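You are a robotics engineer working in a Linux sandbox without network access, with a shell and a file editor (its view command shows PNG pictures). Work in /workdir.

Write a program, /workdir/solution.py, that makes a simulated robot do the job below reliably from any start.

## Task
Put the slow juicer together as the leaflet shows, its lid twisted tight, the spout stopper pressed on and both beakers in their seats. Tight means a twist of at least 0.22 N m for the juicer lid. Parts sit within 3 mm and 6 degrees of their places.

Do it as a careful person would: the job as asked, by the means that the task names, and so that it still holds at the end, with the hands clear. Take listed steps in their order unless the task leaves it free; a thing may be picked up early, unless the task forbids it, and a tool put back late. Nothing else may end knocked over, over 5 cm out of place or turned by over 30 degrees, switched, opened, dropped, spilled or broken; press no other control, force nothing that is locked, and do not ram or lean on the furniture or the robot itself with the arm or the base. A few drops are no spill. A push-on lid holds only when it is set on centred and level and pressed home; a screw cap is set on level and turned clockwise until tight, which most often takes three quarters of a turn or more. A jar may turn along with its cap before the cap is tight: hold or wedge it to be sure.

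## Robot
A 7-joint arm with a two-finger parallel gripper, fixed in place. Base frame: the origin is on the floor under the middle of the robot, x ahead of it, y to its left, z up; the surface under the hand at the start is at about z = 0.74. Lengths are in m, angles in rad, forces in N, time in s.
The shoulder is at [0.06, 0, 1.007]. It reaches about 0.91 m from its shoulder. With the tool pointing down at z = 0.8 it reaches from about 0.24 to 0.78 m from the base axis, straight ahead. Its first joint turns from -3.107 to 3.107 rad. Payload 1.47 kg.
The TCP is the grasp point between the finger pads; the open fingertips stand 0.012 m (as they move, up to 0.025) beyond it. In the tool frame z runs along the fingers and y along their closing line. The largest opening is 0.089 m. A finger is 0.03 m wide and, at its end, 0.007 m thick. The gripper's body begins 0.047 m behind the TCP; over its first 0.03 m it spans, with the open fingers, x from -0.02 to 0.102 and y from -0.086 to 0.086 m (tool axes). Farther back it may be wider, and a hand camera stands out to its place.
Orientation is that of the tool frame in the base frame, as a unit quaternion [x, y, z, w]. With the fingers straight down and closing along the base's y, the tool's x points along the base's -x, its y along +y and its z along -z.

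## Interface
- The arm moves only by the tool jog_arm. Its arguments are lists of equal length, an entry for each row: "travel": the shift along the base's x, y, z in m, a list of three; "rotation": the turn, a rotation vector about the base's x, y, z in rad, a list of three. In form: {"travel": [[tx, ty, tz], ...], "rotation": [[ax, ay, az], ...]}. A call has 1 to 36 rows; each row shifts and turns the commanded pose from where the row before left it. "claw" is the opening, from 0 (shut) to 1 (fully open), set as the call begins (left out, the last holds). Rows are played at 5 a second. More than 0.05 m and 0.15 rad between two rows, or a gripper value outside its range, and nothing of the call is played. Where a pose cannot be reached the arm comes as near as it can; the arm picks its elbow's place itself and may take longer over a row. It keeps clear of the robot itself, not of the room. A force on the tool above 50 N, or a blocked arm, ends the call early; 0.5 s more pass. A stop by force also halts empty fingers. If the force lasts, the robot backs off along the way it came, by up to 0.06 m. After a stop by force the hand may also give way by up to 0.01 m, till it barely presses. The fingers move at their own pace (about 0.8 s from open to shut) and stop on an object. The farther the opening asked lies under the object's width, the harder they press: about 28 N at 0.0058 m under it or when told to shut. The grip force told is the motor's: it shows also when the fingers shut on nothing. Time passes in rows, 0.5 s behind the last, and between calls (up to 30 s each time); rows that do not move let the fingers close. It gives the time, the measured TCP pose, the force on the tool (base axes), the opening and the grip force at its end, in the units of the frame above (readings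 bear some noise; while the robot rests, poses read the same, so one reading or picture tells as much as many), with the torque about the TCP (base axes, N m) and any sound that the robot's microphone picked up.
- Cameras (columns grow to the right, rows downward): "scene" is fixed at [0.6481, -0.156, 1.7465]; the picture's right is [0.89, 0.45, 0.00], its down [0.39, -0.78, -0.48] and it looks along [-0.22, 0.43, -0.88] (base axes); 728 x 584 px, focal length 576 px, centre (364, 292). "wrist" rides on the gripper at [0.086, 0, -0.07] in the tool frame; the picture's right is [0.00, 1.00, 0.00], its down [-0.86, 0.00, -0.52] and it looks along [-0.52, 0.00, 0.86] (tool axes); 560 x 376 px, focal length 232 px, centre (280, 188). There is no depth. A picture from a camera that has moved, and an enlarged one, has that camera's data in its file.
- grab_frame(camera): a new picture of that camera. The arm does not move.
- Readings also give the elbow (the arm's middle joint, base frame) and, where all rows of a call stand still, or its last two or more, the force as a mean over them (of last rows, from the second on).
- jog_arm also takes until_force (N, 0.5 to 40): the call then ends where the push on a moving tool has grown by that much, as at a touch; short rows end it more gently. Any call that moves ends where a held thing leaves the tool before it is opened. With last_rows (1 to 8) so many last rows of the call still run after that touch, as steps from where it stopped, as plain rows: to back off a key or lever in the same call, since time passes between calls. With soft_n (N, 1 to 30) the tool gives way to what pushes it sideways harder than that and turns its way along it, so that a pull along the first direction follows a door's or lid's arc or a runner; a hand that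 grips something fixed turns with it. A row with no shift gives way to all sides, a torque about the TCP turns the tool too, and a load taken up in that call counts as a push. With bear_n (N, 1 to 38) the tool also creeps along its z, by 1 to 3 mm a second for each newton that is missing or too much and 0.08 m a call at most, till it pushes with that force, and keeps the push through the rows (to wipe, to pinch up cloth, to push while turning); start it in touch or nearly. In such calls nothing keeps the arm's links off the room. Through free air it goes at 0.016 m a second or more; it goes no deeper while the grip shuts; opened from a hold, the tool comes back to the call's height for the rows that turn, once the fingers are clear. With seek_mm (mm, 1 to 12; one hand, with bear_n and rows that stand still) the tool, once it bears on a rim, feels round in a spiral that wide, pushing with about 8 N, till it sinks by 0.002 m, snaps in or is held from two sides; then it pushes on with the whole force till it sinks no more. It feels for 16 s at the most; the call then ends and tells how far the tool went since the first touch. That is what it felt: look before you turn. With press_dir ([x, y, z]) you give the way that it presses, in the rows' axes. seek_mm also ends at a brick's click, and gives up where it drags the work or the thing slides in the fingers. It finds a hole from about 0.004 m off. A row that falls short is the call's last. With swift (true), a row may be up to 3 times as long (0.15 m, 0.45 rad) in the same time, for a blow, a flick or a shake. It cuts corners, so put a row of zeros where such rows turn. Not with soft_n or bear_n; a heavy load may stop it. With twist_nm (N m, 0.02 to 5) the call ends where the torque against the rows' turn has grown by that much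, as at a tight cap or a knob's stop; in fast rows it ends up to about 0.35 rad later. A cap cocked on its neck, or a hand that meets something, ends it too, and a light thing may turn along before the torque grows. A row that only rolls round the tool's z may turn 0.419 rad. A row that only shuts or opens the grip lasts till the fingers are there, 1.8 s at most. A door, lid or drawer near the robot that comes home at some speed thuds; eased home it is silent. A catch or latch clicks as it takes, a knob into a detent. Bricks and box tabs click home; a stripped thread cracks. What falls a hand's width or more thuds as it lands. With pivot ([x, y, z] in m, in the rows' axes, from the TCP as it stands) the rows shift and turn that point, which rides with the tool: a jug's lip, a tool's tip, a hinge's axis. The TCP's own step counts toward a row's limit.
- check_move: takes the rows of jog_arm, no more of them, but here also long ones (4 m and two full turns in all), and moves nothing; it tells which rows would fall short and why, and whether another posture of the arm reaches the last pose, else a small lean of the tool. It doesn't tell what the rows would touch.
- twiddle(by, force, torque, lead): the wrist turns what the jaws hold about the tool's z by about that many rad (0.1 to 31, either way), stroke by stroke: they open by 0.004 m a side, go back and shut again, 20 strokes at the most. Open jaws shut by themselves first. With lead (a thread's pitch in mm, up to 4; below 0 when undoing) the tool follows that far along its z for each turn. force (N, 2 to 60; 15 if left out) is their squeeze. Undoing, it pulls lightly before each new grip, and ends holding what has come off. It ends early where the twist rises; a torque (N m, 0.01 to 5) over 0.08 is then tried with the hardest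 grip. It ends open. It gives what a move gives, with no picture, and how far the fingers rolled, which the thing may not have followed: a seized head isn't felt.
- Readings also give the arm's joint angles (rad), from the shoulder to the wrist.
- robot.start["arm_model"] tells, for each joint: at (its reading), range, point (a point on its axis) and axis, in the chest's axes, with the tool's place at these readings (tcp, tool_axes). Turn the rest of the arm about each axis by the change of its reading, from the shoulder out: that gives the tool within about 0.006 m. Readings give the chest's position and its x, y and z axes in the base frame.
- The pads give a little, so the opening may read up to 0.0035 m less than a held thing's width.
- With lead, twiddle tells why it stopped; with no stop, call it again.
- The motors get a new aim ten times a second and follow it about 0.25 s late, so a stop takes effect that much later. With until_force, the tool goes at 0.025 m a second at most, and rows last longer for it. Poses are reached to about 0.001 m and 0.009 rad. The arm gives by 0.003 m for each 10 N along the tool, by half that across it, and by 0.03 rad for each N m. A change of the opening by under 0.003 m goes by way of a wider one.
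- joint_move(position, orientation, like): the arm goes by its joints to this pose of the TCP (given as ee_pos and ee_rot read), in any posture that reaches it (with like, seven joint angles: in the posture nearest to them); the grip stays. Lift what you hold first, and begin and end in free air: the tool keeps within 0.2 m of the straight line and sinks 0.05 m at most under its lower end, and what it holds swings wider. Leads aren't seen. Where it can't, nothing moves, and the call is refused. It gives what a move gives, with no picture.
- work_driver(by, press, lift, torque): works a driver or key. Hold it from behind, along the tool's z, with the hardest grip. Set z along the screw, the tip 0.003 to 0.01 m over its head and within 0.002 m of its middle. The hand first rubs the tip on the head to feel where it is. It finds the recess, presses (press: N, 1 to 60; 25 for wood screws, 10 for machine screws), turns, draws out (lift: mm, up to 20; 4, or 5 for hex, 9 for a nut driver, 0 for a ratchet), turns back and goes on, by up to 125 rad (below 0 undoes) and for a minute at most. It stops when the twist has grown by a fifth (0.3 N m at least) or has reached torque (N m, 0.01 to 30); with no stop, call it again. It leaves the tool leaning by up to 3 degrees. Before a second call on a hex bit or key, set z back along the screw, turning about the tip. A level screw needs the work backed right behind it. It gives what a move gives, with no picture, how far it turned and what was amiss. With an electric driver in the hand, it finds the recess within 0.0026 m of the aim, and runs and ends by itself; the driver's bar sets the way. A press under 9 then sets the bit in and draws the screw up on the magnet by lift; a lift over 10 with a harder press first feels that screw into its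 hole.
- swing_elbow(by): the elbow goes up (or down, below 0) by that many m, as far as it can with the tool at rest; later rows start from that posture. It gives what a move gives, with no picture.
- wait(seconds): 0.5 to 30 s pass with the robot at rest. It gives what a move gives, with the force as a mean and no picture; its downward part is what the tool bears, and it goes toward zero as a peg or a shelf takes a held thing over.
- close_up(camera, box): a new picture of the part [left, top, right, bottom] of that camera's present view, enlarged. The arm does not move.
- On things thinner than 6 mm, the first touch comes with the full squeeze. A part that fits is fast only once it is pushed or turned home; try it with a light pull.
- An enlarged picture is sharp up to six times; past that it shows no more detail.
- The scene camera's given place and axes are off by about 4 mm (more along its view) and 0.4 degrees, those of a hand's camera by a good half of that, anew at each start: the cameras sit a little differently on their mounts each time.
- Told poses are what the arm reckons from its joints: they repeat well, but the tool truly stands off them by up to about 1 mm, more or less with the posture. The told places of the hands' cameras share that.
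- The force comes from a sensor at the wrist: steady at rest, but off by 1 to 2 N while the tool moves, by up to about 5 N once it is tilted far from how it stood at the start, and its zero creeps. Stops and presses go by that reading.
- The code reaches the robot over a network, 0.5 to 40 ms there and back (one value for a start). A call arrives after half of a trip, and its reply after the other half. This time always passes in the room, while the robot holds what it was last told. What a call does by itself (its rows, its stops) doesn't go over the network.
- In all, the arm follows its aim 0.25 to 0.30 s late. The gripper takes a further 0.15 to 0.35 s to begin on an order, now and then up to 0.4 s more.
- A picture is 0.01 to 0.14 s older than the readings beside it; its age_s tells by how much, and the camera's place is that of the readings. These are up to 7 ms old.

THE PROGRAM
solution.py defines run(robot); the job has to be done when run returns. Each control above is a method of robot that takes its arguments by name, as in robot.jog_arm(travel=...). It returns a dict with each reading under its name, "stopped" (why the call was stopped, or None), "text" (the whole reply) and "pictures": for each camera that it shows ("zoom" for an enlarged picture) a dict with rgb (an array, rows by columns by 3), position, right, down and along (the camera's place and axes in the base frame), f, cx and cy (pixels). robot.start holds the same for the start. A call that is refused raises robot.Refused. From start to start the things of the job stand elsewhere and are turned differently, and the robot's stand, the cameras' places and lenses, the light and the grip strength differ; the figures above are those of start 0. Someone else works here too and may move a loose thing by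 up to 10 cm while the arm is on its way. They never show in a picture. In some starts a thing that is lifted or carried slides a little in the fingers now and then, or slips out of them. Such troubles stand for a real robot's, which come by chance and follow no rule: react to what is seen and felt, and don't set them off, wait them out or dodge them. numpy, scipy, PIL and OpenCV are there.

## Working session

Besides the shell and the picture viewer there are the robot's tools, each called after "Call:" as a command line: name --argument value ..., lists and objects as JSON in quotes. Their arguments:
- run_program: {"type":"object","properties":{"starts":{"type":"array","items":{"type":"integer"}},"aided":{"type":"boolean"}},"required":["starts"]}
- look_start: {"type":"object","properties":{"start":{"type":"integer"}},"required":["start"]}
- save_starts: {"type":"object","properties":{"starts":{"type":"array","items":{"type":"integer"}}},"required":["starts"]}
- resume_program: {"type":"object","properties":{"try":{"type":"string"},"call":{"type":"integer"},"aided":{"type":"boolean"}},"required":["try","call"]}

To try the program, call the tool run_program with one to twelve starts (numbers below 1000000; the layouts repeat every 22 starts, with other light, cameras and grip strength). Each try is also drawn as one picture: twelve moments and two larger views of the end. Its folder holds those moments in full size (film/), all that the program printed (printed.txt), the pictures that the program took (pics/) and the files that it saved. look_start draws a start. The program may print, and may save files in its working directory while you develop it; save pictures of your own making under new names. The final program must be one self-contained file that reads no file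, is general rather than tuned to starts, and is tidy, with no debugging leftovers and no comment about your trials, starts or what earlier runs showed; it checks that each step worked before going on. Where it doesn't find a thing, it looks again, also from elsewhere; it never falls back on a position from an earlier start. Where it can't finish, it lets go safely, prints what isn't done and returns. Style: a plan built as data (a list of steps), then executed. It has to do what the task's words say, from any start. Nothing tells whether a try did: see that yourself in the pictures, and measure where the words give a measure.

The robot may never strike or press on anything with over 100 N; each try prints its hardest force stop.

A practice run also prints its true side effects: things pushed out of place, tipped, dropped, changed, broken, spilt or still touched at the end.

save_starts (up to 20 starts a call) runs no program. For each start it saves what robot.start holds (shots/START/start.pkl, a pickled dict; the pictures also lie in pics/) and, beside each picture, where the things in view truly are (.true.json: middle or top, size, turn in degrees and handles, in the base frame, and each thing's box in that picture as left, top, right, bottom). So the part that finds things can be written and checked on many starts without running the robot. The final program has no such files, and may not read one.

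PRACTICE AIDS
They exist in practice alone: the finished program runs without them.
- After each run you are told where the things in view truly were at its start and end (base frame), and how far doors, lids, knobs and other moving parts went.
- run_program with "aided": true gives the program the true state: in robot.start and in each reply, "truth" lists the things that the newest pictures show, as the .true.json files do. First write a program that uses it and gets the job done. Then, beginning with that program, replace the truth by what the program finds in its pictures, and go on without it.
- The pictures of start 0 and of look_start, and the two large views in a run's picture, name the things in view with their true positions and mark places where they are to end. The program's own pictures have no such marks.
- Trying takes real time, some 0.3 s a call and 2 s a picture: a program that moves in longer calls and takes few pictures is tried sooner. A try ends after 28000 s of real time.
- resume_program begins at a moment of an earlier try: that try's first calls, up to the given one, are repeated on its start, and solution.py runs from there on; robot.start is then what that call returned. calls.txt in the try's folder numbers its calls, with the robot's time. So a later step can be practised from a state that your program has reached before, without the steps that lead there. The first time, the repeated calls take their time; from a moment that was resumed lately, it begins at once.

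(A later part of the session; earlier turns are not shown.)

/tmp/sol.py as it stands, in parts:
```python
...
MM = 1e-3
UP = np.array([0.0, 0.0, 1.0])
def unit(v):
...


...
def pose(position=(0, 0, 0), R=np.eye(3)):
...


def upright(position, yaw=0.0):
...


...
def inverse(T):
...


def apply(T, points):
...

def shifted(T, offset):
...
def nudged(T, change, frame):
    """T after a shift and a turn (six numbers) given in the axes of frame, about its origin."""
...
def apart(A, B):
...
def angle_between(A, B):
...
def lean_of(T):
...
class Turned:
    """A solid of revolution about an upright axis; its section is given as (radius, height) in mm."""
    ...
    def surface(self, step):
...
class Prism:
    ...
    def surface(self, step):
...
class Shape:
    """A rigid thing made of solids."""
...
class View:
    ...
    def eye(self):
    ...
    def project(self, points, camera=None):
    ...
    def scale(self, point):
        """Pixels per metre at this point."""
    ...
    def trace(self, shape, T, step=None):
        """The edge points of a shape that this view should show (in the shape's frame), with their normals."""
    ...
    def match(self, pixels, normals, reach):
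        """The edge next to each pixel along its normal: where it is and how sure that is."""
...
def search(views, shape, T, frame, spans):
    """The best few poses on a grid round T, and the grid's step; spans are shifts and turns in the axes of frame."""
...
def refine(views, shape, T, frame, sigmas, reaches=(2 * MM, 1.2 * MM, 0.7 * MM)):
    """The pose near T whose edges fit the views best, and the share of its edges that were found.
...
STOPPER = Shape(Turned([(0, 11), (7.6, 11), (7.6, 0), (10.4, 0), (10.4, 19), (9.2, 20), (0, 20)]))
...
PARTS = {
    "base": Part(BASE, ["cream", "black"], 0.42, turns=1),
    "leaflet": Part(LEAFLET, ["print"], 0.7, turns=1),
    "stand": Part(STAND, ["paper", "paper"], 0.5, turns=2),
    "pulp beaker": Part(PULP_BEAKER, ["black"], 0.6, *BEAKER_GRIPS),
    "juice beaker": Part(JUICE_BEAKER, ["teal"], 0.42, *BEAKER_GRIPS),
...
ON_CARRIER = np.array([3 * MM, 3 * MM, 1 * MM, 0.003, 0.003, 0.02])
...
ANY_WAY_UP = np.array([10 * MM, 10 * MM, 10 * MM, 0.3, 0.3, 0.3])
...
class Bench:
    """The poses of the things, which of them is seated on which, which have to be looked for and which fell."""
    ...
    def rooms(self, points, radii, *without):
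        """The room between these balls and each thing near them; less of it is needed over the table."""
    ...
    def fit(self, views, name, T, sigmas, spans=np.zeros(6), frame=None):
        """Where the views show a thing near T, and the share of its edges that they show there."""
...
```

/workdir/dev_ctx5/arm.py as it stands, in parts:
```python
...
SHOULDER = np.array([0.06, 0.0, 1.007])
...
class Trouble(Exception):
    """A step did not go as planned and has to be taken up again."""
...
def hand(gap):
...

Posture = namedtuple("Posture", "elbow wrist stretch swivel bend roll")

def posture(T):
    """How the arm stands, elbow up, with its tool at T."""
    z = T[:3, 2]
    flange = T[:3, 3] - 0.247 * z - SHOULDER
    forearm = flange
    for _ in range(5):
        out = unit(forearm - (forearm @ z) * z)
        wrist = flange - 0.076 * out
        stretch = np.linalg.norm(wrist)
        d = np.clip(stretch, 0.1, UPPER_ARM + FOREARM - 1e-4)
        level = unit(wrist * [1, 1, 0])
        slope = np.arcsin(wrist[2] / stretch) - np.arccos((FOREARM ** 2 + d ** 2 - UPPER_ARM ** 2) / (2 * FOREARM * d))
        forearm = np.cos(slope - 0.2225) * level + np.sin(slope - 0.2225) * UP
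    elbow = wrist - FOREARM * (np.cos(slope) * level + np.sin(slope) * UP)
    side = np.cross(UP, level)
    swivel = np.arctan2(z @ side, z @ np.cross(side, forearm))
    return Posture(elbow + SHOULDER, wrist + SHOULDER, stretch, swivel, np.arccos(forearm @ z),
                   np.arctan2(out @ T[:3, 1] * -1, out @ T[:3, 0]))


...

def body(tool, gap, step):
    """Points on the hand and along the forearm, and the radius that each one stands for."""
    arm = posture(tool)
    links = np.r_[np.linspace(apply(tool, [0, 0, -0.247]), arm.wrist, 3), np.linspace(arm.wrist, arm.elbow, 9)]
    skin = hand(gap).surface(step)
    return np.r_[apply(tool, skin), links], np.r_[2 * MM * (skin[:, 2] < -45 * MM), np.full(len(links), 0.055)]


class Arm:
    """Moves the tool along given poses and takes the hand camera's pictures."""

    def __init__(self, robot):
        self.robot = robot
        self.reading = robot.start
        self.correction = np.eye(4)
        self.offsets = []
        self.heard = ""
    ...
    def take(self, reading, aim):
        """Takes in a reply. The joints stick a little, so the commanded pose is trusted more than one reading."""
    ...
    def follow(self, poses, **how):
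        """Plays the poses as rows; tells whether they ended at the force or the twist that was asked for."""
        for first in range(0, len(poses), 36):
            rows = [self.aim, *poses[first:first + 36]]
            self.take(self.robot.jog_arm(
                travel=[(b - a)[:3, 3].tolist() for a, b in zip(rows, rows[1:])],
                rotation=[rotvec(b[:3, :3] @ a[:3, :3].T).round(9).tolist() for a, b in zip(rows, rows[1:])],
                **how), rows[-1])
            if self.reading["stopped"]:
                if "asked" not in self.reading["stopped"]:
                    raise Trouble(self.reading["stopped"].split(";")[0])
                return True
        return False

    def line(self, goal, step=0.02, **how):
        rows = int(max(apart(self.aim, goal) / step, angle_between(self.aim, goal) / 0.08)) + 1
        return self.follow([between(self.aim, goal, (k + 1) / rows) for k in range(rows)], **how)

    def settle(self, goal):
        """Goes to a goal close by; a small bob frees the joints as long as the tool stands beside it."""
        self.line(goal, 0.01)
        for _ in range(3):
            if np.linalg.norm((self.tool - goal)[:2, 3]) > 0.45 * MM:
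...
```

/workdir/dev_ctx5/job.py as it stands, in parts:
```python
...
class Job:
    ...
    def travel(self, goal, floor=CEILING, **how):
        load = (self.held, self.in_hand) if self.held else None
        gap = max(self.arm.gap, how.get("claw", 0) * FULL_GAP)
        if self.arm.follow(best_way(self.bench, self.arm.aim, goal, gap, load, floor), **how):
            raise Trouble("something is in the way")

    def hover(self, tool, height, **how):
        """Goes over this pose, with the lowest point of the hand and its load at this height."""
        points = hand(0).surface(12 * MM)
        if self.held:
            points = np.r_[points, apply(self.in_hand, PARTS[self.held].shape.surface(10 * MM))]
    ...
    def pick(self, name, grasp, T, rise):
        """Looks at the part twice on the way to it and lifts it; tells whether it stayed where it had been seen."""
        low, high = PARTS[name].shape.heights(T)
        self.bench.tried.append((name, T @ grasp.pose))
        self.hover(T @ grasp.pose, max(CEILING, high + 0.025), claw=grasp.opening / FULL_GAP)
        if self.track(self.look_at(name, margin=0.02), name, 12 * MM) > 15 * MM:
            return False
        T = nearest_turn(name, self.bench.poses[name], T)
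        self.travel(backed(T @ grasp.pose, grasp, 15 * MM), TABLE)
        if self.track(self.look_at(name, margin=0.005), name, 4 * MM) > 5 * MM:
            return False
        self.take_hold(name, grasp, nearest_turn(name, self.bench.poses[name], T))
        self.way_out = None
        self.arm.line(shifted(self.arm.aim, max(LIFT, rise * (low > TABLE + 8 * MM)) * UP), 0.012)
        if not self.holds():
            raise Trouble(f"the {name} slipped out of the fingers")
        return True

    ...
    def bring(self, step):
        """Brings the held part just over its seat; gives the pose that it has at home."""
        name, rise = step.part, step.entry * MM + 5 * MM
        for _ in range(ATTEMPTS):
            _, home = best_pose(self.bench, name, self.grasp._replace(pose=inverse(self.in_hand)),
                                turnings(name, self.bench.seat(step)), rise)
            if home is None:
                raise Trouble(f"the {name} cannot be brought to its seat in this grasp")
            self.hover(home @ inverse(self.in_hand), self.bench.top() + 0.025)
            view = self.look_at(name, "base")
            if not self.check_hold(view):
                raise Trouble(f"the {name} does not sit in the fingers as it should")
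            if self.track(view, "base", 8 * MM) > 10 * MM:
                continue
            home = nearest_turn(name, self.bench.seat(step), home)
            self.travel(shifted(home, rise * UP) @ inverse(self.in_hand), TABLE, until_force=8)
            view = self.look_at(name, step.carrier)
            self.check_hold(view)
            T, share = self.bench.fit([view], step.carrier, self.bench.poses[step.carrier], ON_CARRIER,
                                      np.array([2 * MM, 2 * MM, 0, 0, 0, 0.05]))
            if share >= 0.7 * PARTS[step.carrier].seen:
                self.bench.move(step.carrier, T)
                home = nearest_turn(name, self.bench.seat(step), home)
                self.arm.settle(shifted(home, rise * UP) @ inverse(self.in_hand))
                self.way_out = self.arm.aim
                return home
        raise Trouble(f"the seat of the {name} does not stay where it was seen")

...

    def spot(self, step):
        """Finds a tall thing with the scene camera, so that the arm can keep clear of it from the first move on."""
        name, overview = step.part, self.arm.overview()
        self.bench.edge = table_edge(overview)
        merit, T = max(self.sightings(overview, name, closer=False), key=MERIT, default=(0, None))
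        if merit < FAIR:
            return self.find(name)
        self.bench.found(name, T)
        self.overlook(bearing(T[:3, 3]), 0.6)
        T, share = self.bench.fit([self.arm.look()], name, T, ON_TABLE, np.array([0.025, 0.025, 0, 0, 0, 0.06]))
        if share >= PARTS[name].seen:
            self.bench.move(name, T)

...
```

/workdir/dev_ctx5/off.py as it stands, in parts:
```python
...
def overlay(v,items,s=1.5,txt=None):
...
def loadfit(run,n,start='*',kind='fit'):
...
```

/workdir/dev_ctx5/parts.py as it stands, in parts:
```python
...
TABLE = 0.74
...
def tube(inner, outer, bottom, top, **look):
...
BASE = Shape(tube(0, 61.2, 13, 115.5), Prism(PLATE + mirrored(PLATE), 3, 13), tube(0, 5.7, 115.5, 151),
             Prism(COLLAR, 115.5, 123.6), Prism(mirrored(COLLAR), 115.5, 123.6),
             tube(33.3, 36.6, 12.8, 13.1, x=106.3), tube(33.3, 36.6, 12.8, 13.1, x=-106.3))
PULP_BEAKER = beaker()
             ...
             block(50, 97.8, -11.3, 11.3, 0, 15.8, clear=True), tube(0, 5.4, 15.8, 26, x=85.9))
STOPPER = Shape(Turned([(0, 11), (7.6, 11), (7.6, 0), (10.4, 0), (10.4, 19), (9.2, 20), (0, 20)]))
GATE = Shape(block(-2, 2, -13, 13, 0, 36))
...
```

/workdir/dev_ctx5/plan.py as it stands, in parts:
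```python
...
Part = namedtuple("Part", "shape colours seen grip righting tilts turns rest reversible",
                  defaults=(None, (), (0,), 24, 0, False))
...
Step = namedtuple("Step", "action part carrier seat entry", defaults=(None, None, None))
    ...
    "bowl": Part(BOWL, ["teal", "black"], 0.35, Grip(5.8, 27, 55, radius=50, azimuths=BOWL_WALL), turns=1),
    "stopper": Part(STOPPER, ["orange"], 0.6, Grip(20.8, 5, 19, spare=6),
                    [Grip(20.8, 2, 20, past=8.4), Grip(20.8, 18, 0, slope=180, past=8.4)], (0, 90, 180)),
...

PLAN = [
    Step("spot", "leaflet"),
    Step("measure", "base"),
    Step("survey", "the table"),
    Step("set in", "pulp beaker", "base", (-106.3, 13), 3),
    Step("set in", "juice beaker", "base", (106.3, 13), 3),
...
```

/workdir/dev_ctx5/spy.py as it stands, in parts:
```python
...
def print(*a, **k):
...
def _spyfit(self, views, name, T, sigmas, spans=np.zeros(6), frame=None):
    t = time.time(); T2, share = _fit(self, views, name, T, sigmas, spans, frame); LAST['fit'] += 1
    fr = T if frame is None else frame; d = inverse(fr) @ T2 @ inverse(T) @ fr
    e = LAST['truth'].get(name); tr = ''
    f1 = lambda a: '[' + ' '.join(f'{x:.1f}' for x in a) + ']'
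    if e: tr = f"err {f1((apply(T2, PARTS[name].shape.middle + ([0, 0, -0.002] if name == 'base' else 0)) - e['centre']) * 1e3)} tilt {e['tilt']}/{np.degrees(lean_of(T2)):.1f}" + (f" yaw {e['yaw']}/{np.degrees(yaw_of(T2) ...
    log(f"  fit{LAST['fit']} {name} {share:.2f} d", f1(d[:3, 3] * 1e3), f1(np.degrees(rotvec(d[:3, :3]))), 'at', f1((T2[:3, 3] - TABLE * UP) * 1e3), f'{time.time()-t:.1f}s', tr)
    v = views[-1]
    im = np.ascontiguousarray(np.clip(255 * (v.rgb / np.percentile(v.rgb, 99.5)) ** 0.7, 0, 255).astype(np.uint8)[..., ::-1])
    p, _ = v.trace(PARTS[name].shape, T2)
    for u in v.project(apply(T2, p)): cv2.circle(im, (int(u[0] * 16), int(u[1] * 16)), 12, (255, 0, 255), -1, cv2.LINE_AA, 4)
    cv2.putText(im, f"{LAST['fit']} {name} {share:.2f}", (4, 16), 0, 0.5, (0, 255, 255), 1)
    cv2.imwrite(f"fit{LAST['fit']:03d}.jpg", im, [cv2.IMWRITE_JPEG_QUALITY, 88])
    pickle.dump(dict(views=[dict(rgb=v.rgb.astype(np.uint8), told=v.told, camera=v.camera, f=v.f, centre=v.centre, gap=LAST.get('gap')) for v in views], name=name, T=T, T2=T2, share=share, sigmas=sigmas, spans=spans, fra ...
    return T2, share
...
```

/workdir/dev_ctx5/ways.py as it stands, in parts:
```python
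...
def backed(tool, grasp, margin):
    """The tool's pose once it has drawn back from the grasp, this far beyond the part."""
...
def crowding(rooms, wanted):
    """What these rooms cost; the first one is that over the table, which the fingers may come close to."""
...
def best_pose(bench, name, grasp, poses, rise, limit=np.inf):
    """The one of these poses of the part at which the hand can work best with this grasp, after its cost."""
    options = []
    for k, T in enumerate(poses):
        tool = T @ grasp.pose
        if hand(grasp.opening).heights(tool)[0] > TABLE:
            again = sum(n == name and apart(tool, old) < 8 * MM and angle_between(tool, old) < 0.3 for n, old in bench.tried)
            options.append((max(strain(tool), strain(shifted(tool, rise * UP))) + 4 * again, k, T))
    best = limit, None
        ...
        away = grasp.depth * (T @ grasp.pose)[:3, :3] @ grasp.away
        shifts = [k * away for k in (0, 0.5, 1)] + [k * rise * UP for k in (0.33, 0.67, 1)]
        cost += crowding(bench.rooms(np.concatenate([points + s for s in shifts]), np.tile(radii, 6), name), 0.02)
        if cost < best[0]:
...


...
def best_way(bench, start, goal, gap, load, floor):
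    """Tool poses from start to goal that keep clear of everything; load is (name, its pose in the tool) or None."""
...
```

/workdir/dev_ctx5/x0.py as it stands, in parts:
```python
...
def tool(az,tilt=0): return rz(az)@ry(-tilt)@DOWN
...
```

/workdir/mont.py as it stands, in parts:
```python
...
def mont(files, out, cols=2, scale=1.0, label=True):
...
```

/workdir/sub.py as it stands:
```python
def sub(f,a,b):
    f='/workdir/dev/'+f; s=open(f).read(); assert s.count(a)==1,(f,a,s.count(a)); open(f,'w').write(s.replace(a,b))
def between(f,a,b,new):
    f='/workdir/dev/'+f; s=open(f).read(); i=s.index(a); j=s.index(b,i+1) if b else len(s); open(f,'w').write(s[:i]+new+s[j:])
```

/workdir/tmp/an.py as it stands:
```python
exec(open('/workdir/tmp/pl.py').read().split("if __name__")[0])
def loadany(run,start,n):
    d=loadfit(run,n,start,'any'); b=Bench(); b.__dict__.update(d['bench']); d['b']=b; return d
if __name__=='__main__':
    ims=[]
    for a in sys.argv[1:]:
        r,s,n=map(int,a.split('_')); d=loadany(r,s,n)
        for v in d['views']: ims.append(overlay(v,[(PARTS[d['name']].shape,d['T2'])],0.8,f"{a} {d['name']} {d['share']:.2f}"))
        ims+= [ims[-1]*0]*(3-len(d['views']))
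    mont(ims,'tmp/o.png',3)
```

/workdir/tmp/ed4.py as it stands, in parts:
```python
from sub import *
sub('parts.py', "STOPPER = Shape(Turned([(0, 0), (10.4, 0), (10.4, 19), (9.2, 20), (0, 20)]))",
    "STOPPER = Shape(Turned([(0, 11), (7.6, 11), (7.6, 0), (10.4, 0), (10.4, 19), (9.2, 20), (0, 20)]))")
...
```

```bash
cd /workdir; cat > tmp/zb.py <<'E'
import glob,re,numpy as np
np.set_printoptions(precision=1,suppress=True,linewidth=200)
for f in sorted(glob.glob('runs/01[679]_start*/log.txt')):
    L=open(f).read().split('\n'); cal=[l for l in L if 'calibrated' in l]
    if not cal: continue
    i=L.index(cal[-1]); out=[]
    for n in ('base','bowl','lid','pulp beaker','ring','hopper'):
        E=[[float(x) for x in re.search(r'err \[([^\]]*)\]',l).group(1).split()] for l in L[i:] if re.match(rf'  fit\d+ {n} ',l) and 'err' in l and (n=='base' or float(re.search(r'at \[([^\]]*)\]',l).group(1).split()[2])>20)]
        out.append(f"{n[:4]} {np.median(E,0) if E else '-'}")
    print(f[5:-8],cal[-1].strip()[11:],*out)
E
python tmp/zb.py; cat tmp/sf2.py | head -50
```

```text
016_start10 0.23 [ 2.22  0.46 -1.84] base [-1.1  0.2 -0.1] bowl - lid - pulp [-0.9  0.4  0.3] ring - hopp -
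016_start19 0.27 [-0.59  1.98 -2.84] base [-1.1  0.  -0.3] bowl [-1.4  0.1 -0.2] lid - pulp [-1.   0.2 -0.3] ring [-0.1 -1.6 -2.2] hopp -
016_start3 0.26 [-0.72  3.58 -4.31] base [-1.   0.6  0. ] bowl [-0.1 -0.1 -0.1] lid - pulp [-0.3  0.2  0.2] ring [-1.2 -0.6 -1.4] hopp -
016_start7 0.24 [ 0.83 -0.99 -6.62] base [-0.7  0.   0. ] bowl [-0.9 -0.8 -0.3] lid [-0.4 -0.8 -0.1] pulp [-0.8 -0.1  0.1] ring [-0.9 -1.6 -1.4] hopp [-0.2 -1.3  0. ]
017_start0 0.23 [-0.1   4.07 -2.09] base [-0.8  1.2 -0.2] bowl [-0.2  0.2 -0.2] lid [-0.4  0.2 -0.1] pulp [0.2 0.8 0.1] ring [-0.1  1.   0.3] hopp [-0.9  0.7  0.6]
017_start1 0.25 [0.09 2.06 3.89] base [0.9 0.5 0. ] bowl [0.6 0.3 0.2] lid - pulp [0.5 0.6 0.1] ring [ 0.8  0.6 -0.5] hopp -
017_start11 0.28 [ 3.31  1.89 -4.92] base [0.1 0.5 0. ] bowl [ 0.2 -0.1  0.1] lid [-0.1  0.2 -0.1] pulp [ 1.1  0.2 -0.2] ring [0.9 0.1 0.2] hopp [ 1.  -0.3 -0.5]
017_start12 0.24 [1.95 2.87 1.25] base [-0.2  1.2  0. ] bowl [-0.6  1.2 -0.2] lid [-0.7  1.3 -0.1] pulp [-0.1  1.1  0.1] ring [0.4 0.8 0.3] hopp [-0.8  0.6 -0.6]
017_start13 0.26 [ 0.81 -0.87 -3.54] base [-0.7 -1.3  0.2] bowl [-0.8 -0.9 -0.1] lid [-0.7 -0.7  0. ] pulp [-0.7 -0.3  0.7] ring [-0.4 -0.7  0.1] hopp [-1.1 -1.4 -0.3]
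017_start2 0.21 [1.92 1.34 0.44] base [-0.1  0.4  0.1] bowl [-0.3  0.7  0.2] lid - pulp [0.7 0.6 2.9] ring [1.  0.5 0.1] hopp -
017_start5 0.23 [-1.4   2.06 -4.2 ] base [0.5 0.  0.1] bowl [ 0.3 -0.2  0.1] lid [ 0.5 -0.5 -0.1] pulp [0.1 0.  0.7] ring [1.2 0.2 1.5] hopp [ 1.1 -1.5 -1.7]
017_start6 0.22 [ 0.43 -0.26  3.88] base [0.  0.  0.2] bowl [-0.4 -0.9  0.4] lid - pulp [-0.1 -0.3  0.4] ring [-0.1 -0.9  0.1] hopp -
017_start8 0.24 [ 0.14  0.23 -0.31] base [ 0.9 -0.2  0.1] bowl [ 0.6 -0.7 -0.2] lid [ 1.3  0.2 -0.2] pulp [1.4 0.4 0.5] ring [1.1 0.1 0.1] hopp [ 1.  -1.  -0.5]
017_start9 0.25 [-4.01  0.31 -5.32] base [-0.5  0.7 -0.2] bowl [-0.2  0.2 -0.2] lid [-0.4  0.8 -0.1] pulp [0.  0.2 0.3] ring [0.5 0.8 0.5] hopp [-1.2  0.9 -0.8]
019_start10 0.21 [ 2.18 -0.97  0.74] base [-0.7  0.3 -3. ] bowl [-0.9  0.3 -2.8] lid [-0.1  0.4 -2.9] pulp [ 0.4  0.3 -2.6] ring [0.4 1.3 0. ] hopp [ 0.1  1.1 -3. ]
019_start14 0.24 [-0.69 -2.12  2.44] base [-0.2 -0.2 -2.8] bowl [ 0.  -0.3 -2.9] lid - pulp [-0.6  0.2 -2.3] ring [1.9 0.7 0.8] hopp -
019_start16 0.26 [-2.12 -2.16  4.06] base [ 0.6  0.2 -2.6] bowl - lid - pulp [  1.5   0.  113.2] ring - hopp -
019_start18 0.27 [-1.17  0.98  1.78] base [ 0.  -0.9 -2.9] bowl [-0.6 -0.8 -2.7] lid [-0.7 -0.2 -2.8] pulp [-1.3 -0.5 -1.9] ring [-1.2  1.  -1.1] hopp [-0.2 -2.  -2.5]
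019_start19 0.28 [-0.75  0.48 -0.34] base [-1.1 -0.1 -3.1] bowl [-1.2  0.2 -3.2] lid - pulp [-1.1  0.3 -2.5] ring [0.4 1.6 0. ] hopp -
019_start4 0.23 [ 1.35 -1.96  3.59] base [ 0.2 -0.4 -3. ] bowl [-0.2 -1.1 -3. ] lid - pulp [-0.4 -0.7 -2.5] ring - hopp -
019_start7 0.25 [ 1.03 -2.59 -4.01] base [ 0.3 -0.5 -3.1] bowl [ 0.5 -0.8 -3.2] lid - pulp [-0.6 -0.2 -1.9] ring - hopp -
# joint fit: shape params + per-group (camera correction, pose)
import os; os.environ['MODS']='geom vision parts plan arm bench hunt ways job'
exec(open('/workdir/dev/off.py').read())
from scipy.spatial import cKDTree
def shapefit(build,p0,groups,fixcam=False,reaches=(2,1.5,1.2,1,.7,.7,.5),zs=0.7):
    # groups: list of dict(views, T, C)
    p=dict(p0); names=list(p); N=len(names); G=len(groups); acc=np.zeros(N+12*G)
    sig=np.r_[np.full(N,3.0),np.tile([10,10,zs,1e-3,1e-3,30]+([1e-3]*6 if fixcam else [3,3,3,3,3,3]),G)]
    for reach in reaches:
        s=build(p); alt=[build({**p,n:p[n]+.02}) for n in names]; J=[];R=[];W=[]
        for j,g in enumerate(groups):
            T=g['T']
            for v in g['views']:
                v.camera=v.told@g['C']
                eye=apply(inverse(T),v.eye); step=1.5*MM; pts,nn=v.trace(s,T,step)
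                if len(pts)<5: continue
                sc=v.scale(apply(T,s.middle)); u=v.project(apply(T,pts)); found,sure=v.match(u,nn,max(reach*MM*sc,1.5))
                res=lambda P,TT=T,cam=None: np.sum((v.project(apply(TT,P),cam)-found)*nn,1)/sc*1e3
                r=res(pts); Jv=np.zeros((len(r),len(acc)))
                for i,a in enumerate(alt):
                    q=a.edges(eye,step)[0]; d,ix=cKDTree(q).query(pts); Jv[:,i]=np.where(d<0.06*MM,res(q[ix])-r,0)/.02
                for i in range(6):
                    e=np.zeros(6); e[i]=1e-5
                    Jv[:,N+12*j+i]=(res(pts,nudged(T,e,T))-r)/1e-2
                    Jv[:,N+12*j+6+i]=(res(pts,T,v.camera@pose(e[:3],turn(e[3:])))-r)/1e-2
                J.append(Jv);R.append(r);W.append(sure/(1+(r/(.35*reach))**2)**2)
        J,R,W=map(np.concatenate,(J,R,W)); H=J.T@(J*W[:,None]); d=-np.linalg.solve(H+np.diag(1/sig**2),J.T@(W*R)+acc/sig**2); acc+=d
        for i,n in enumerate(names): p[n]+=d[i]
        for j,g in enumerate(groups):
            e=d[N+12*j:N+12*j+12]*1e-3; g['T']=nudged(g['T'],e[:6],g['T']); g['C']=g['C']@pose(e[6:9],turn(e[9:]))
    print(' '.join(f'{n}={p[n]:.1f}({H[i,i]:.0f})' for i,n in enumerate(names)),'med',np.median(np.abs(R)).round(2))
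    for g in groups: print('  T',g['T'][:3,3]*1e3,np.degrees(yaw_of(g['T'])).round(2),'C',g['C'][:3,3]*1e3,rotvec(g['C'][:3,:3])*1e3)
    return p
def fitview(run,n,name):
    d=loadfit(run,n); v=d['v']; v.blinds=[(PARTS[k].shape,T) for k,T in d['poses'].items() if k!=name]; return v
```

```bash
cd /workdir
cat > /tmp/e1.py <<'E'
from sub import *
sub('parts.py',"""tube(33.3, 36.6, 12.8, 13.1, x=106.3), tube(33.3, 36.6, 12.8, 13.1, x=-106.3))""",
"""tube(33.3, 36.6, 12.8, 13.1, x=106.3), tube(33.3, 36.6, 12.8, 13.1, x=-106.3),
             tube(0, 50, 0, 3, drawn=False))""")
sub('spy.py',""" + ([0, 0, -0.002] if name == 'base' else 0))""",")")
sub('plan.py','''PLAN = [
''','''PLAN = [
    Step("limber up", "the arm"),
''')
# arm model
sub('arm.py','"elbow wrist stretch swivel bend roll"','"elbow wrist forearm stretch swivel bend roll"')
sub('arm.py','Posture(elbow + SHOULDER, wrist + SHOULDER, stretch,','Posture(elbow + SHOULDER, wrist + SHOULDER, forearm, stretch,')
between('arm.py','def body(','class Arm','''def body(tool, gap, step):
    """Points on the hand and along the forearm, which bulges to one side at the wrist, and the radius of each."""
    arm, skin, back = posture(tool), hand(gap).surface(step), np.linspace(0, 0.34, 9)
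    bulge = arm.wrist + 0.055 * unit(np.cross(tool[:3, 2], arm.forearm))
    links = np.r_[np.linspace(apply(tool, [0, 0, -0.247]), arm.wrist, 3), bulge - np.outer(back[:3], arm.forearm),
                  arm.wrist - np.outer(back, arm.forearm)]
    return np.r_[apply(tool, skin), links], np.r_[2 * MM * (skin[:, 2] < -45 * MM), np.full(6, 0.055), 0.055 + back / 8]


''')
sub('arm.py','''                return True
        return False

    def line''','''                return True
            if "bear_n" not in how and (apart(rows[-1], self.tool) > 8 * MM or angle_between(rows[-1], self.tool) > 0.08):
                raise Trouble("the arm fell short of its goal")
        return False

    def raise_elbow(self):
        """The elbow drifts aside as the arm moves; this brings it back to where the ways were planned with it."""
        if self.reading["elbow"][2] < posture(self.aim).elbow[2] - 5 * MM:
            self.take(self.robot.swing_elbow(by=0.3), self.aim)

    def line''')
# ways
sub('ways.py','''        shifts = [k * away for k in (0, 0.5, 1)] + [k * rise * UP for k in (0.33, 0.67, 1)]
        cost += crowding(bench.rooms(np.concatenate([points + s for s in shifts]), np.tile(radii, 6), name), 0.02)''',
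'''        shifts = [k * away for k in (0, 0.5, 1)] + [k * rise * UP for k in (0.33, 0.67, 1)] + [0.08 * UP, 0.11 * UP]
        cost += crowding(bench.rooms(np.concatenate([points + s for s in shifts]), np.tile(radii, 8), name), 0.02)''')
# job
sub('job.py','''        if self.arm.follow(best_way(self.bench, self.arm.aim, goal, gap, load, floor), **how):
            raise Trouble("something is in the way")
''','''        if self.arm.follow(best_way(self.bench, self.arm.aim, goal, gap, load, floor), **how):
            raise Trouble("something is in the way")
        self.arm.raise_elbow()

    def approach(self, goal, **how):
        self.travel(goal, TABLE, until_force=8, **how)
''')
sub('job.py','self.travel(backed(T @ grasp.pose, grasp, 15 * MM), TABLE)','self.approach(backed(T @ grasp.pose, grasp, 15 * MM))')
sub('job.py','self.travel(shifted(home, rise * UP) @ inverse(self.in_hand), TABLE, until_force=8)','self.approach(shifted(home, rise * UP) @ inverse(self.in_hand))')
sub('job.py','''    def spot(self, step):''','''    def limber_up(self, _):
        """Turns the last joint back from the end of its range."""
        roll = self.arm.reading["joint angles"][6]
        self.arm.line(self.arm.aim @ upright((0, 0, 0), np.clip(roll, -1.8, 1.8) - roll))
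        self.arm.raise_elbow()

    def spot(self, step):''')
E
PYTHONPATH=. python /tmp/e1.py; python tmp/an.py 19_7_73
```

```text
(no output)
```

View /workdir/tmp/o.png

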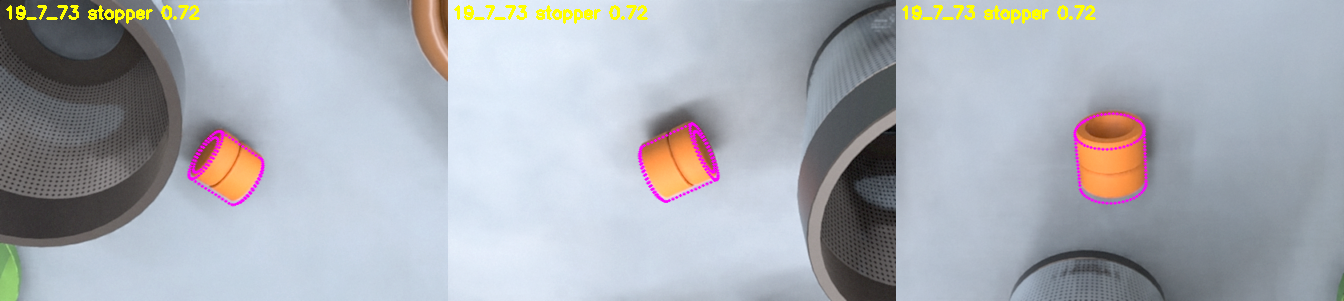

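```bash
cd /workdir; cat > tmp/g2.py <<'E'
exec(open('/workdir/tmp/an.py').read().split("if __name__")[0])
d=loadany(19,7,73); b=d['b']; name='stopper'
def test(shape,ims=None):
    PARTS[name]=PARTS[name]._replace(shape=shape)
    over=nudged(np.eye(4), np.r_[0,0,0,np.pi,0,0], pose(shape.middle))
    for T in (d['T2'], d['T2']@over):
        T,_=b.fit(d['views'],name,T,ANY_WAY_UP,np.array([3*MM,3*MM,3*MM,.1,.1,0]),T@pose(shape.middle))
        sh=[refine([v],shape,T,T,ON_CARRIER/2)[1] for v in d['views']]; n=sum(len(v.trace(shape,T)[0]) for v in d['views'])
        print(np.round(sh,2),n,round((np.mean(sh)-.15)*n),apply(T,shape.middle)*1e3-np.array(d['truth'][name]['centre'])*1e3,np.degrees(lean_of(T)))
        if ims is not None:
            for v in d['views']:
                u=v.project(apply(T,shape.middle))*3.5; im=overlay(v,[(shape,T)],3.5); x,y=int(u[0]),int(u[1]); ims.append(im[max(y-230,0):y+230,max(x-230,0):x+230])
ims=[]
test(STOPPER)
test(Shape(Turned([(0, 11), (7.3, 11), (7.3, 0.4), (9.6,0), (10.4, 1), (10.4, 19), (9.2, 20), (0, 20)])),ims)
mont([cv2.resize(i,(400,400)) for i in ims],'tmp/o.png',3)
E
python tmp/g2.py
```

```text
Traceback (most recent call last):
  File "/workdir/tmp/g2.py", line 1, in <module>
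    exec(open('/workdir/tmp/an.py').read().split("if __name__")[0])
    ~~~~^^^^^^^^^^^^^^^^^^^^^^^^^^^^^^^^^^^^^^^^^^^^^^^^^^^^^^^^^^^
  File "<string>", line 1
    exec(open('/workdir/tmp/pl.py').read().split("
                                                 ^
SyntaxError: unterminated string literal (detected at line 1)
```

View /workdir/tmp/o.png

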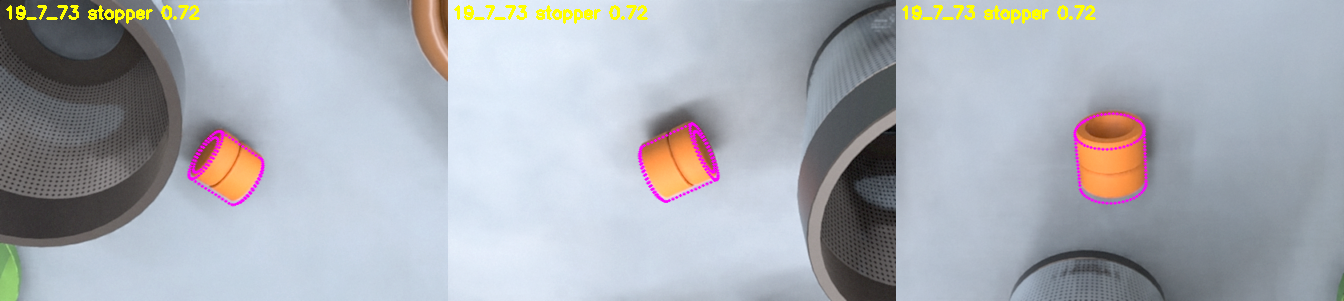

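```bash
cd /workdir; cat > tmp/h.py <<'E'
exec(open('/workdir/tmp/pl.py').read().split("if __name__")[0])
def loadany(run,start,n):
    d=loadfit(run,n,start,'any'); b=Bench(); b.__dict__.update(d['bench']); d['b']=b; return d
E
sed -i "1s/.*/exec(open('\/workdir\/tmp\/h.py').read())/" tmp/g2.py; python tmp/g2.py
```

```text
[0.62 0.56 0.93] 387 215 [-1.13  0.07 -3.49] 91.69246530339937
[0.72 0.6  0.91] 338 201 [-0.54 -0.32 -3.35] 89.23726836055287
[0.69 0.7  0.81] 379 221 [-0.86 -0.1  -3.36] 89.65716171353986
[0.76 0.79 0.83] 335 216 [-0.71 -0.2  -3.32] 90.79297802768887
```

View /workdir/tmp/o.png

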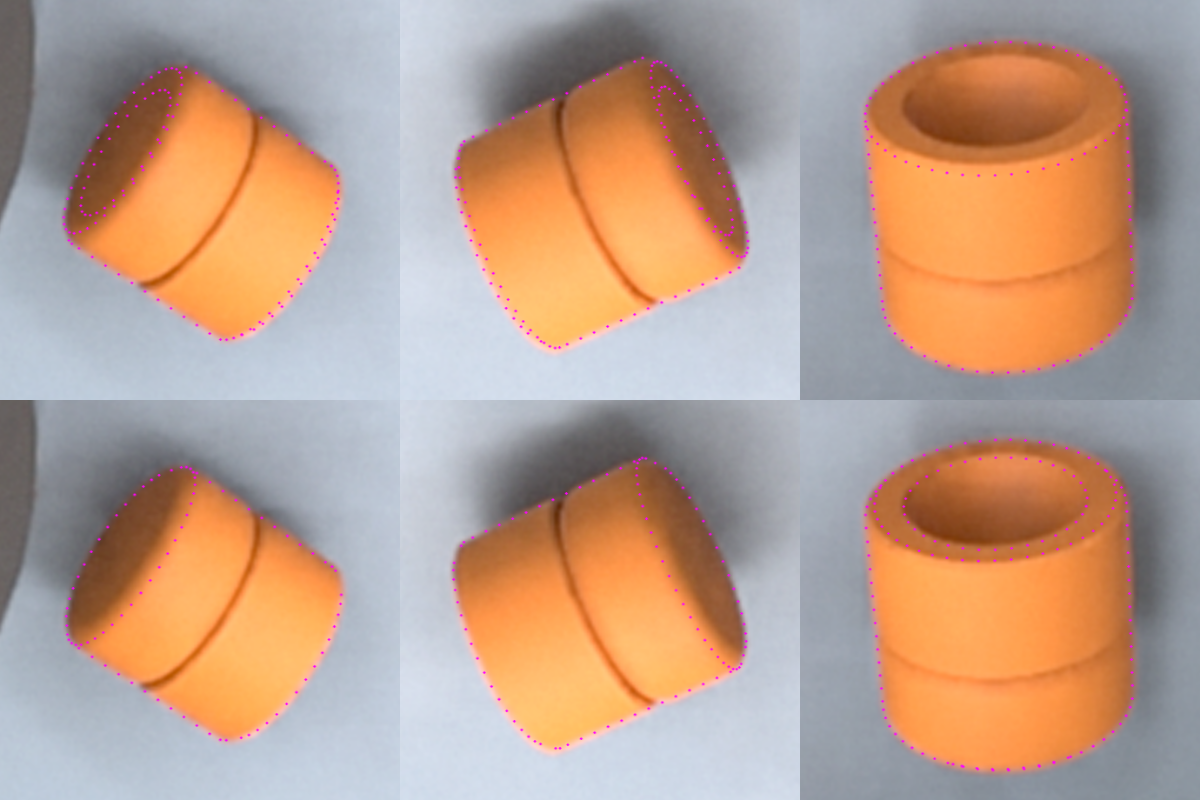

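```bash
cd /workdir; cat >> tmp/g2.py <<'E'
print()
for z in (11,11.5,12,12.5,13):
    print(z); test(Shape(Turned([(0, 11), (7.3, 11), (7.3, 0), (10.3, 0), (10.3, z-.3), (9.9,z), (10.3,z+.3), (10.3, 19), (9.2, 20), (0, 20)])))
E
python tmp/g2.py | tail -15
```

```text
11
[0.45 0.43 0.6 ] 531 181 [-0.33 -0.34 -3.35] 83.66288280422341
[0.9  0.85 0.77] 487 336 [-0.63 -0.3  -3.37] 89.83288566544005
11.5
[0.41 0.41 0.57] 531 166 [-1.04 -0.05 -3.36] 90.4743399988642
[0.71 0.72 0.72] 484 274 [-0.66 -0.29 -3.18] 89.67942756548092
12
[0.43 0.4  0.56] 527 163 [-1.06 -0.05 -3.37] 90.6120311964229
[0.74 0.76 0.62] 486 271 [-0.78  0.02 -2.71] 86.71022093950694
12.5
[0.44 0.38 0.57] 530 164 [-1.05 -0.01 -3.12] 90.74145841121155
[0.64 0.72 0.53] 485 232 [-0.84  0.07 -2.53] 86.03471763874036
13
[0.42 0.39 0.57] 529 163 [-1.05  0.01 -3.12] 90.7731471868428
[0.54 0.52 0.6 ] 488 197 [-0.64 -0.25 -3.29] 90.45300940450257
```

```bash
cd /workdir; cat > /tmp/e.py <<'E'
from sub import *
sub('parts.py',"STOPPER = Shape(Turned([(0, 11), (7.6, 11), (7.6, 0), (10.4, 0), (10.4, 19), (9.2, 20), (0, 20)]))",
"""STOPPER = Shape(Turned([(0, 11), (7.3, 11), (7.3, 0), (10.3, 0), (10.3, 10.7), (9.9, 11), (10.3, 11.3), (10.3, 19),
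                        (9.2, 20), (0, 20)]))""")
E
PYTHONPATH=. python /tmp/e.py; cat > tmp/rf.py <<'E'
# refit stored fits of a part with the present code: rf.py NAME RUN...
exec(open('/workdir/tmp/h.py').read())
import re
name=sys.argv[1]
for r in sys.argv[2:]:
  for f in sorted(glob.glob(f'runs/{int(r):03d}_start*/log.txt')):
    s=f.split('start')[1].split('/')[0]; out=[]
    for n in re.findall(rf'fit(\d+) {name} ',open(f).read()):
        d=loadfit(int(r),int(n),s); b=Bench(); b.poses=d['poses']; b.lost=set()
        T,sh=b.fit(d['views'],name,d['T'],d['sigmas'],d['spans'],d['frame'])
        out.append(f"{d['share']:.2f}>{sh:.2f}/{apart(T,d['T2'])*1e3:.1f}")
    print(s,*out[:12])
E
python tmp/rf.py stopper 17
```

```text
0 0.93>0.66/0.6 0.97>0.88/0.0 0.90>0.97/0.1 0.76>0.86/0.2 0.94>0.88/0.1 0.93>0.85/0.1
1 0.72>0.64/0.6 0.97>0.86/0.0 0.93>0.94/0.1 0.64>0.72/0.2 0.78>0.83/0.1 0.90>0.78/0.1
11 0.69>0.55/0.4 0.96>0.86/0.1 0.89>0.94/0.0 0.50>0.57/10.4 0.67>0.71/0.1 0.85>0.77/0.1
12 0.91>0.73/0.3 0.94>0.91/0.0 0.91>0.98/0.1 0.87>0.92/0.2 0.88>0.89/0.1 0.88>0.85/0.1
13 0.73>0.75/0.6 0.96>0.91/0.0 0.92>0.96/0.0 0.50>0.57/10.9 0.59>0.66/0.0 0.68>0.53/0.4
2 0.93>0.63/0.4 0.97>0.90/0.0 0.89>0.97/0.1 0.60>0.73/0.5 0.71>0.75/0.1 0.90>0.83/0.3
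5 0.88>0.66/0.4 0.96>0.89/0.0 0.92>0.97/0.1 0.56>0.78/0.2 0.78>0.84/0.1 0.89>0.85/0.1
6 0.86>0.70/0.3 0.97>0.91/0.0 0.88>0.97/0.0 0.75>0.76/0.0 0.66>0.68/0.4 0.59>0.61/0.2
8 0.74>0.65/0.2 0.98>0.82/0.0 0.98>0.96/0.1 0.70>0.69/0.1 0.77>0.61/11.0 0.67>0.48/0.7
9 0.93>0.75/0.1 0.96>0.91/0.0 0.94>0.95/0.1 0.88>0.69/0.1 0.81>0.70/0.0 0.86>0.71/0.3
```

```bash
cd /workdir; cat > tmp/rv.py <<'E'
# view refits: rv.py NAME RUN_START_K ...  (K-th fit of that part)
exec(open('/workdir/tmp/h.py').read())
import re
name=sys.argv[1]; ims=[]
for a in sys.argv[2:]:
    r,s,k=map(int,a.split('_')); n=re.findall(rf'fit(\d+) {name} ',open(f'runs/{r:03d}_start{s}/log.txt').read())[k]
    d=loadfit(r,int(n),s); b=Bench(); b.poses=d['poses']; b.lost=set(); sh=PARTS[name].shape
    T,share=b.fit(d['views'],name,d['T'],d['sigmas'],d['spans'],d['frame']); v=d['views'][-1]
    e=d['truth'].get(name); print(a,n,'old',d['share'],(apply(d['T2'],sh.middle)-e['centre'])*1e3,'new',share,(apply(T,sh.middle)-e['centre'])*1e3,'start',(apply(d['T'],sh.middle)-e['centre'])*1e3,d['sigmas'],d['spans'])
    k=200/(sh.radius*1.5*v.scale(apply(T,sh.middle))); u=v.project(apply(T,sh.middle))*k; im=overlay(v,[(sh,T)],k); im=cv2.copyMakeBorder(im,200,200,200,200,0); x,y=int(u[0]),int(u[1]); ims.append(im[y:y+400,x:x+400])
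mont(ims,'tmp/o.png',3)
E
python tmp/rv.py stopper 17_11_3 17_13_3 17_8_4
```

```text
17_11_3 71 old 0.49755173921585083 [ 0.26 -0.33 -0.15] new 0.5671678185462952 [  0.28  -0.33 -10.59] start [ 0.28 -0.32 -0.67] [0.   0.   0.   0.   0.   0.01] [0.   0.   0.01 0.   0.   0.  ]
17_13_3 70 old 0.5048527717590332 [-0.63 -0.43  1.26] new 0.571766197681427 [-0.66 -0.46 -9.65] start [-0.65 -0.44  0.12] [0.   0.   0.   0.   0.   0.01] [0.   0.   0.01 0.   0.   0.  ]
17_8_4 69 old 0.7740457653999329 [ 1.31 -0.96 -1.12] new 0.6108428239822388 [  1.25  -0.96 -12.16] start [ 1.33 -0.94 -1.17] [0.   0.   0.   0.   0.   0.01] [0.   0.   0.01 0.   0.   0.  ]
```

View /workdir/tmp/o.png

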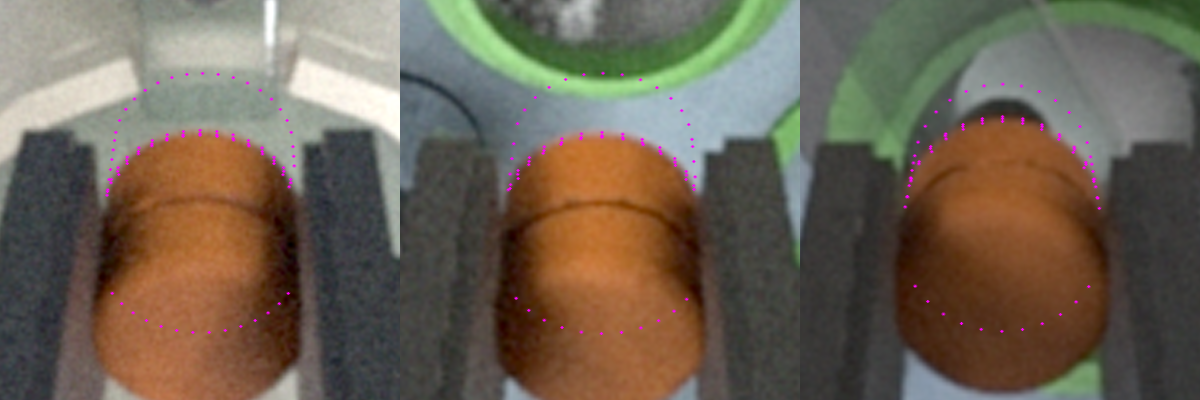

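```bash
cd /workdir; cat > /tmp/e.py <<'E'
from sub import *
between('parts.py',"STOPPER = ","GATE = ","""STOPPER = Shape(Turned([(0, 11), (7.3, 11), (7.3, 0), (10.4, 0), (10.4, 19), (9.2, 20), (0, 20)]),
                Turned([(9, 10.5), (10.4, 11), (9, 11.5)]))
""")
sub('plan.py','Part(STOPPER, ["orange"], 0.6,','Part(STOPPER, ["orange"], 0.55,')
E
PYTHONPATH=. python /tmp/e.py; python tmp/rf.py stopper 17; python tmp/g2.py | head -2
```

```text
0 0.93>0.79/0.0 0.97>0.91/0.0 0.90>0.91/0.1 0.76>0.85/0.1 0.94>0.93/0.1 0.93>0.88/0.0
1 0.72>0.59/0.7 0.97>0.92/0.1 0.93>0.92/0.1 0.64>0.65/0.0 0.78>0.77/0.1 0.90>0.87/0.0
11 0.69>0.64/0.3 0.96>0.94/0.0 0.89>0.90/0.0 0.50>0.55/1.3 0.67>0.69/0.2 0.85>0.79/0.0
12 0.91>0.80/0.1 0.94>0.91/0.0 0.91>0.93/0.1 0.87>0.87/0.1 0.88>0.85/0.1 0.88>0.85/0.0
13 0.73>0.78/0.2 0.96>0.92/0.0 0.92>0.92/0.0 0.50>0.56/0.2 0.59>0.60/0.0 0.68>0.63/0.0
2 0.93>0.80/0.0 0.97>0.96/0.0 0.89>0.87/0.1 0.60>0.65/0.1 0.71>0.74/0.0 0.90>0.84/0.4
5 0.88>0.78/0.0 0.96>0.94/0.0 0.92>0.91/0.1 0.56>0.65/1.2 0.78>0.73/0.0 0.89>0.87/0.0
6 0.86>0.76/0.1 0.97>0.95/0.0 0.88>0.89/0.0 0.75>0.76/0.1 0.66>0.66/0.1 0.59>0.51/0.2
8 0.74>0.68/0.1 0.98>0.86/0.0 0.98>0.95/0.0 0.70>0.68/0.1 0.77>0.70/0.0 0.67>0.57/0.0
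9 0.93>0.78/0.2 0.96>0.93/0.0 0.94>0.92/0.1 0.88>0.81/0.2 0.81>0.77/0.0 0.86>0.77/0.0
[0.55 0.5  0.79] 467 217 [-1.13  0.07 -3.49] 91.67245675904313
[0.76 0.76 0.7 ] 415 245 [-0.64 -0.3  -3.46] 91.0591474696589
```

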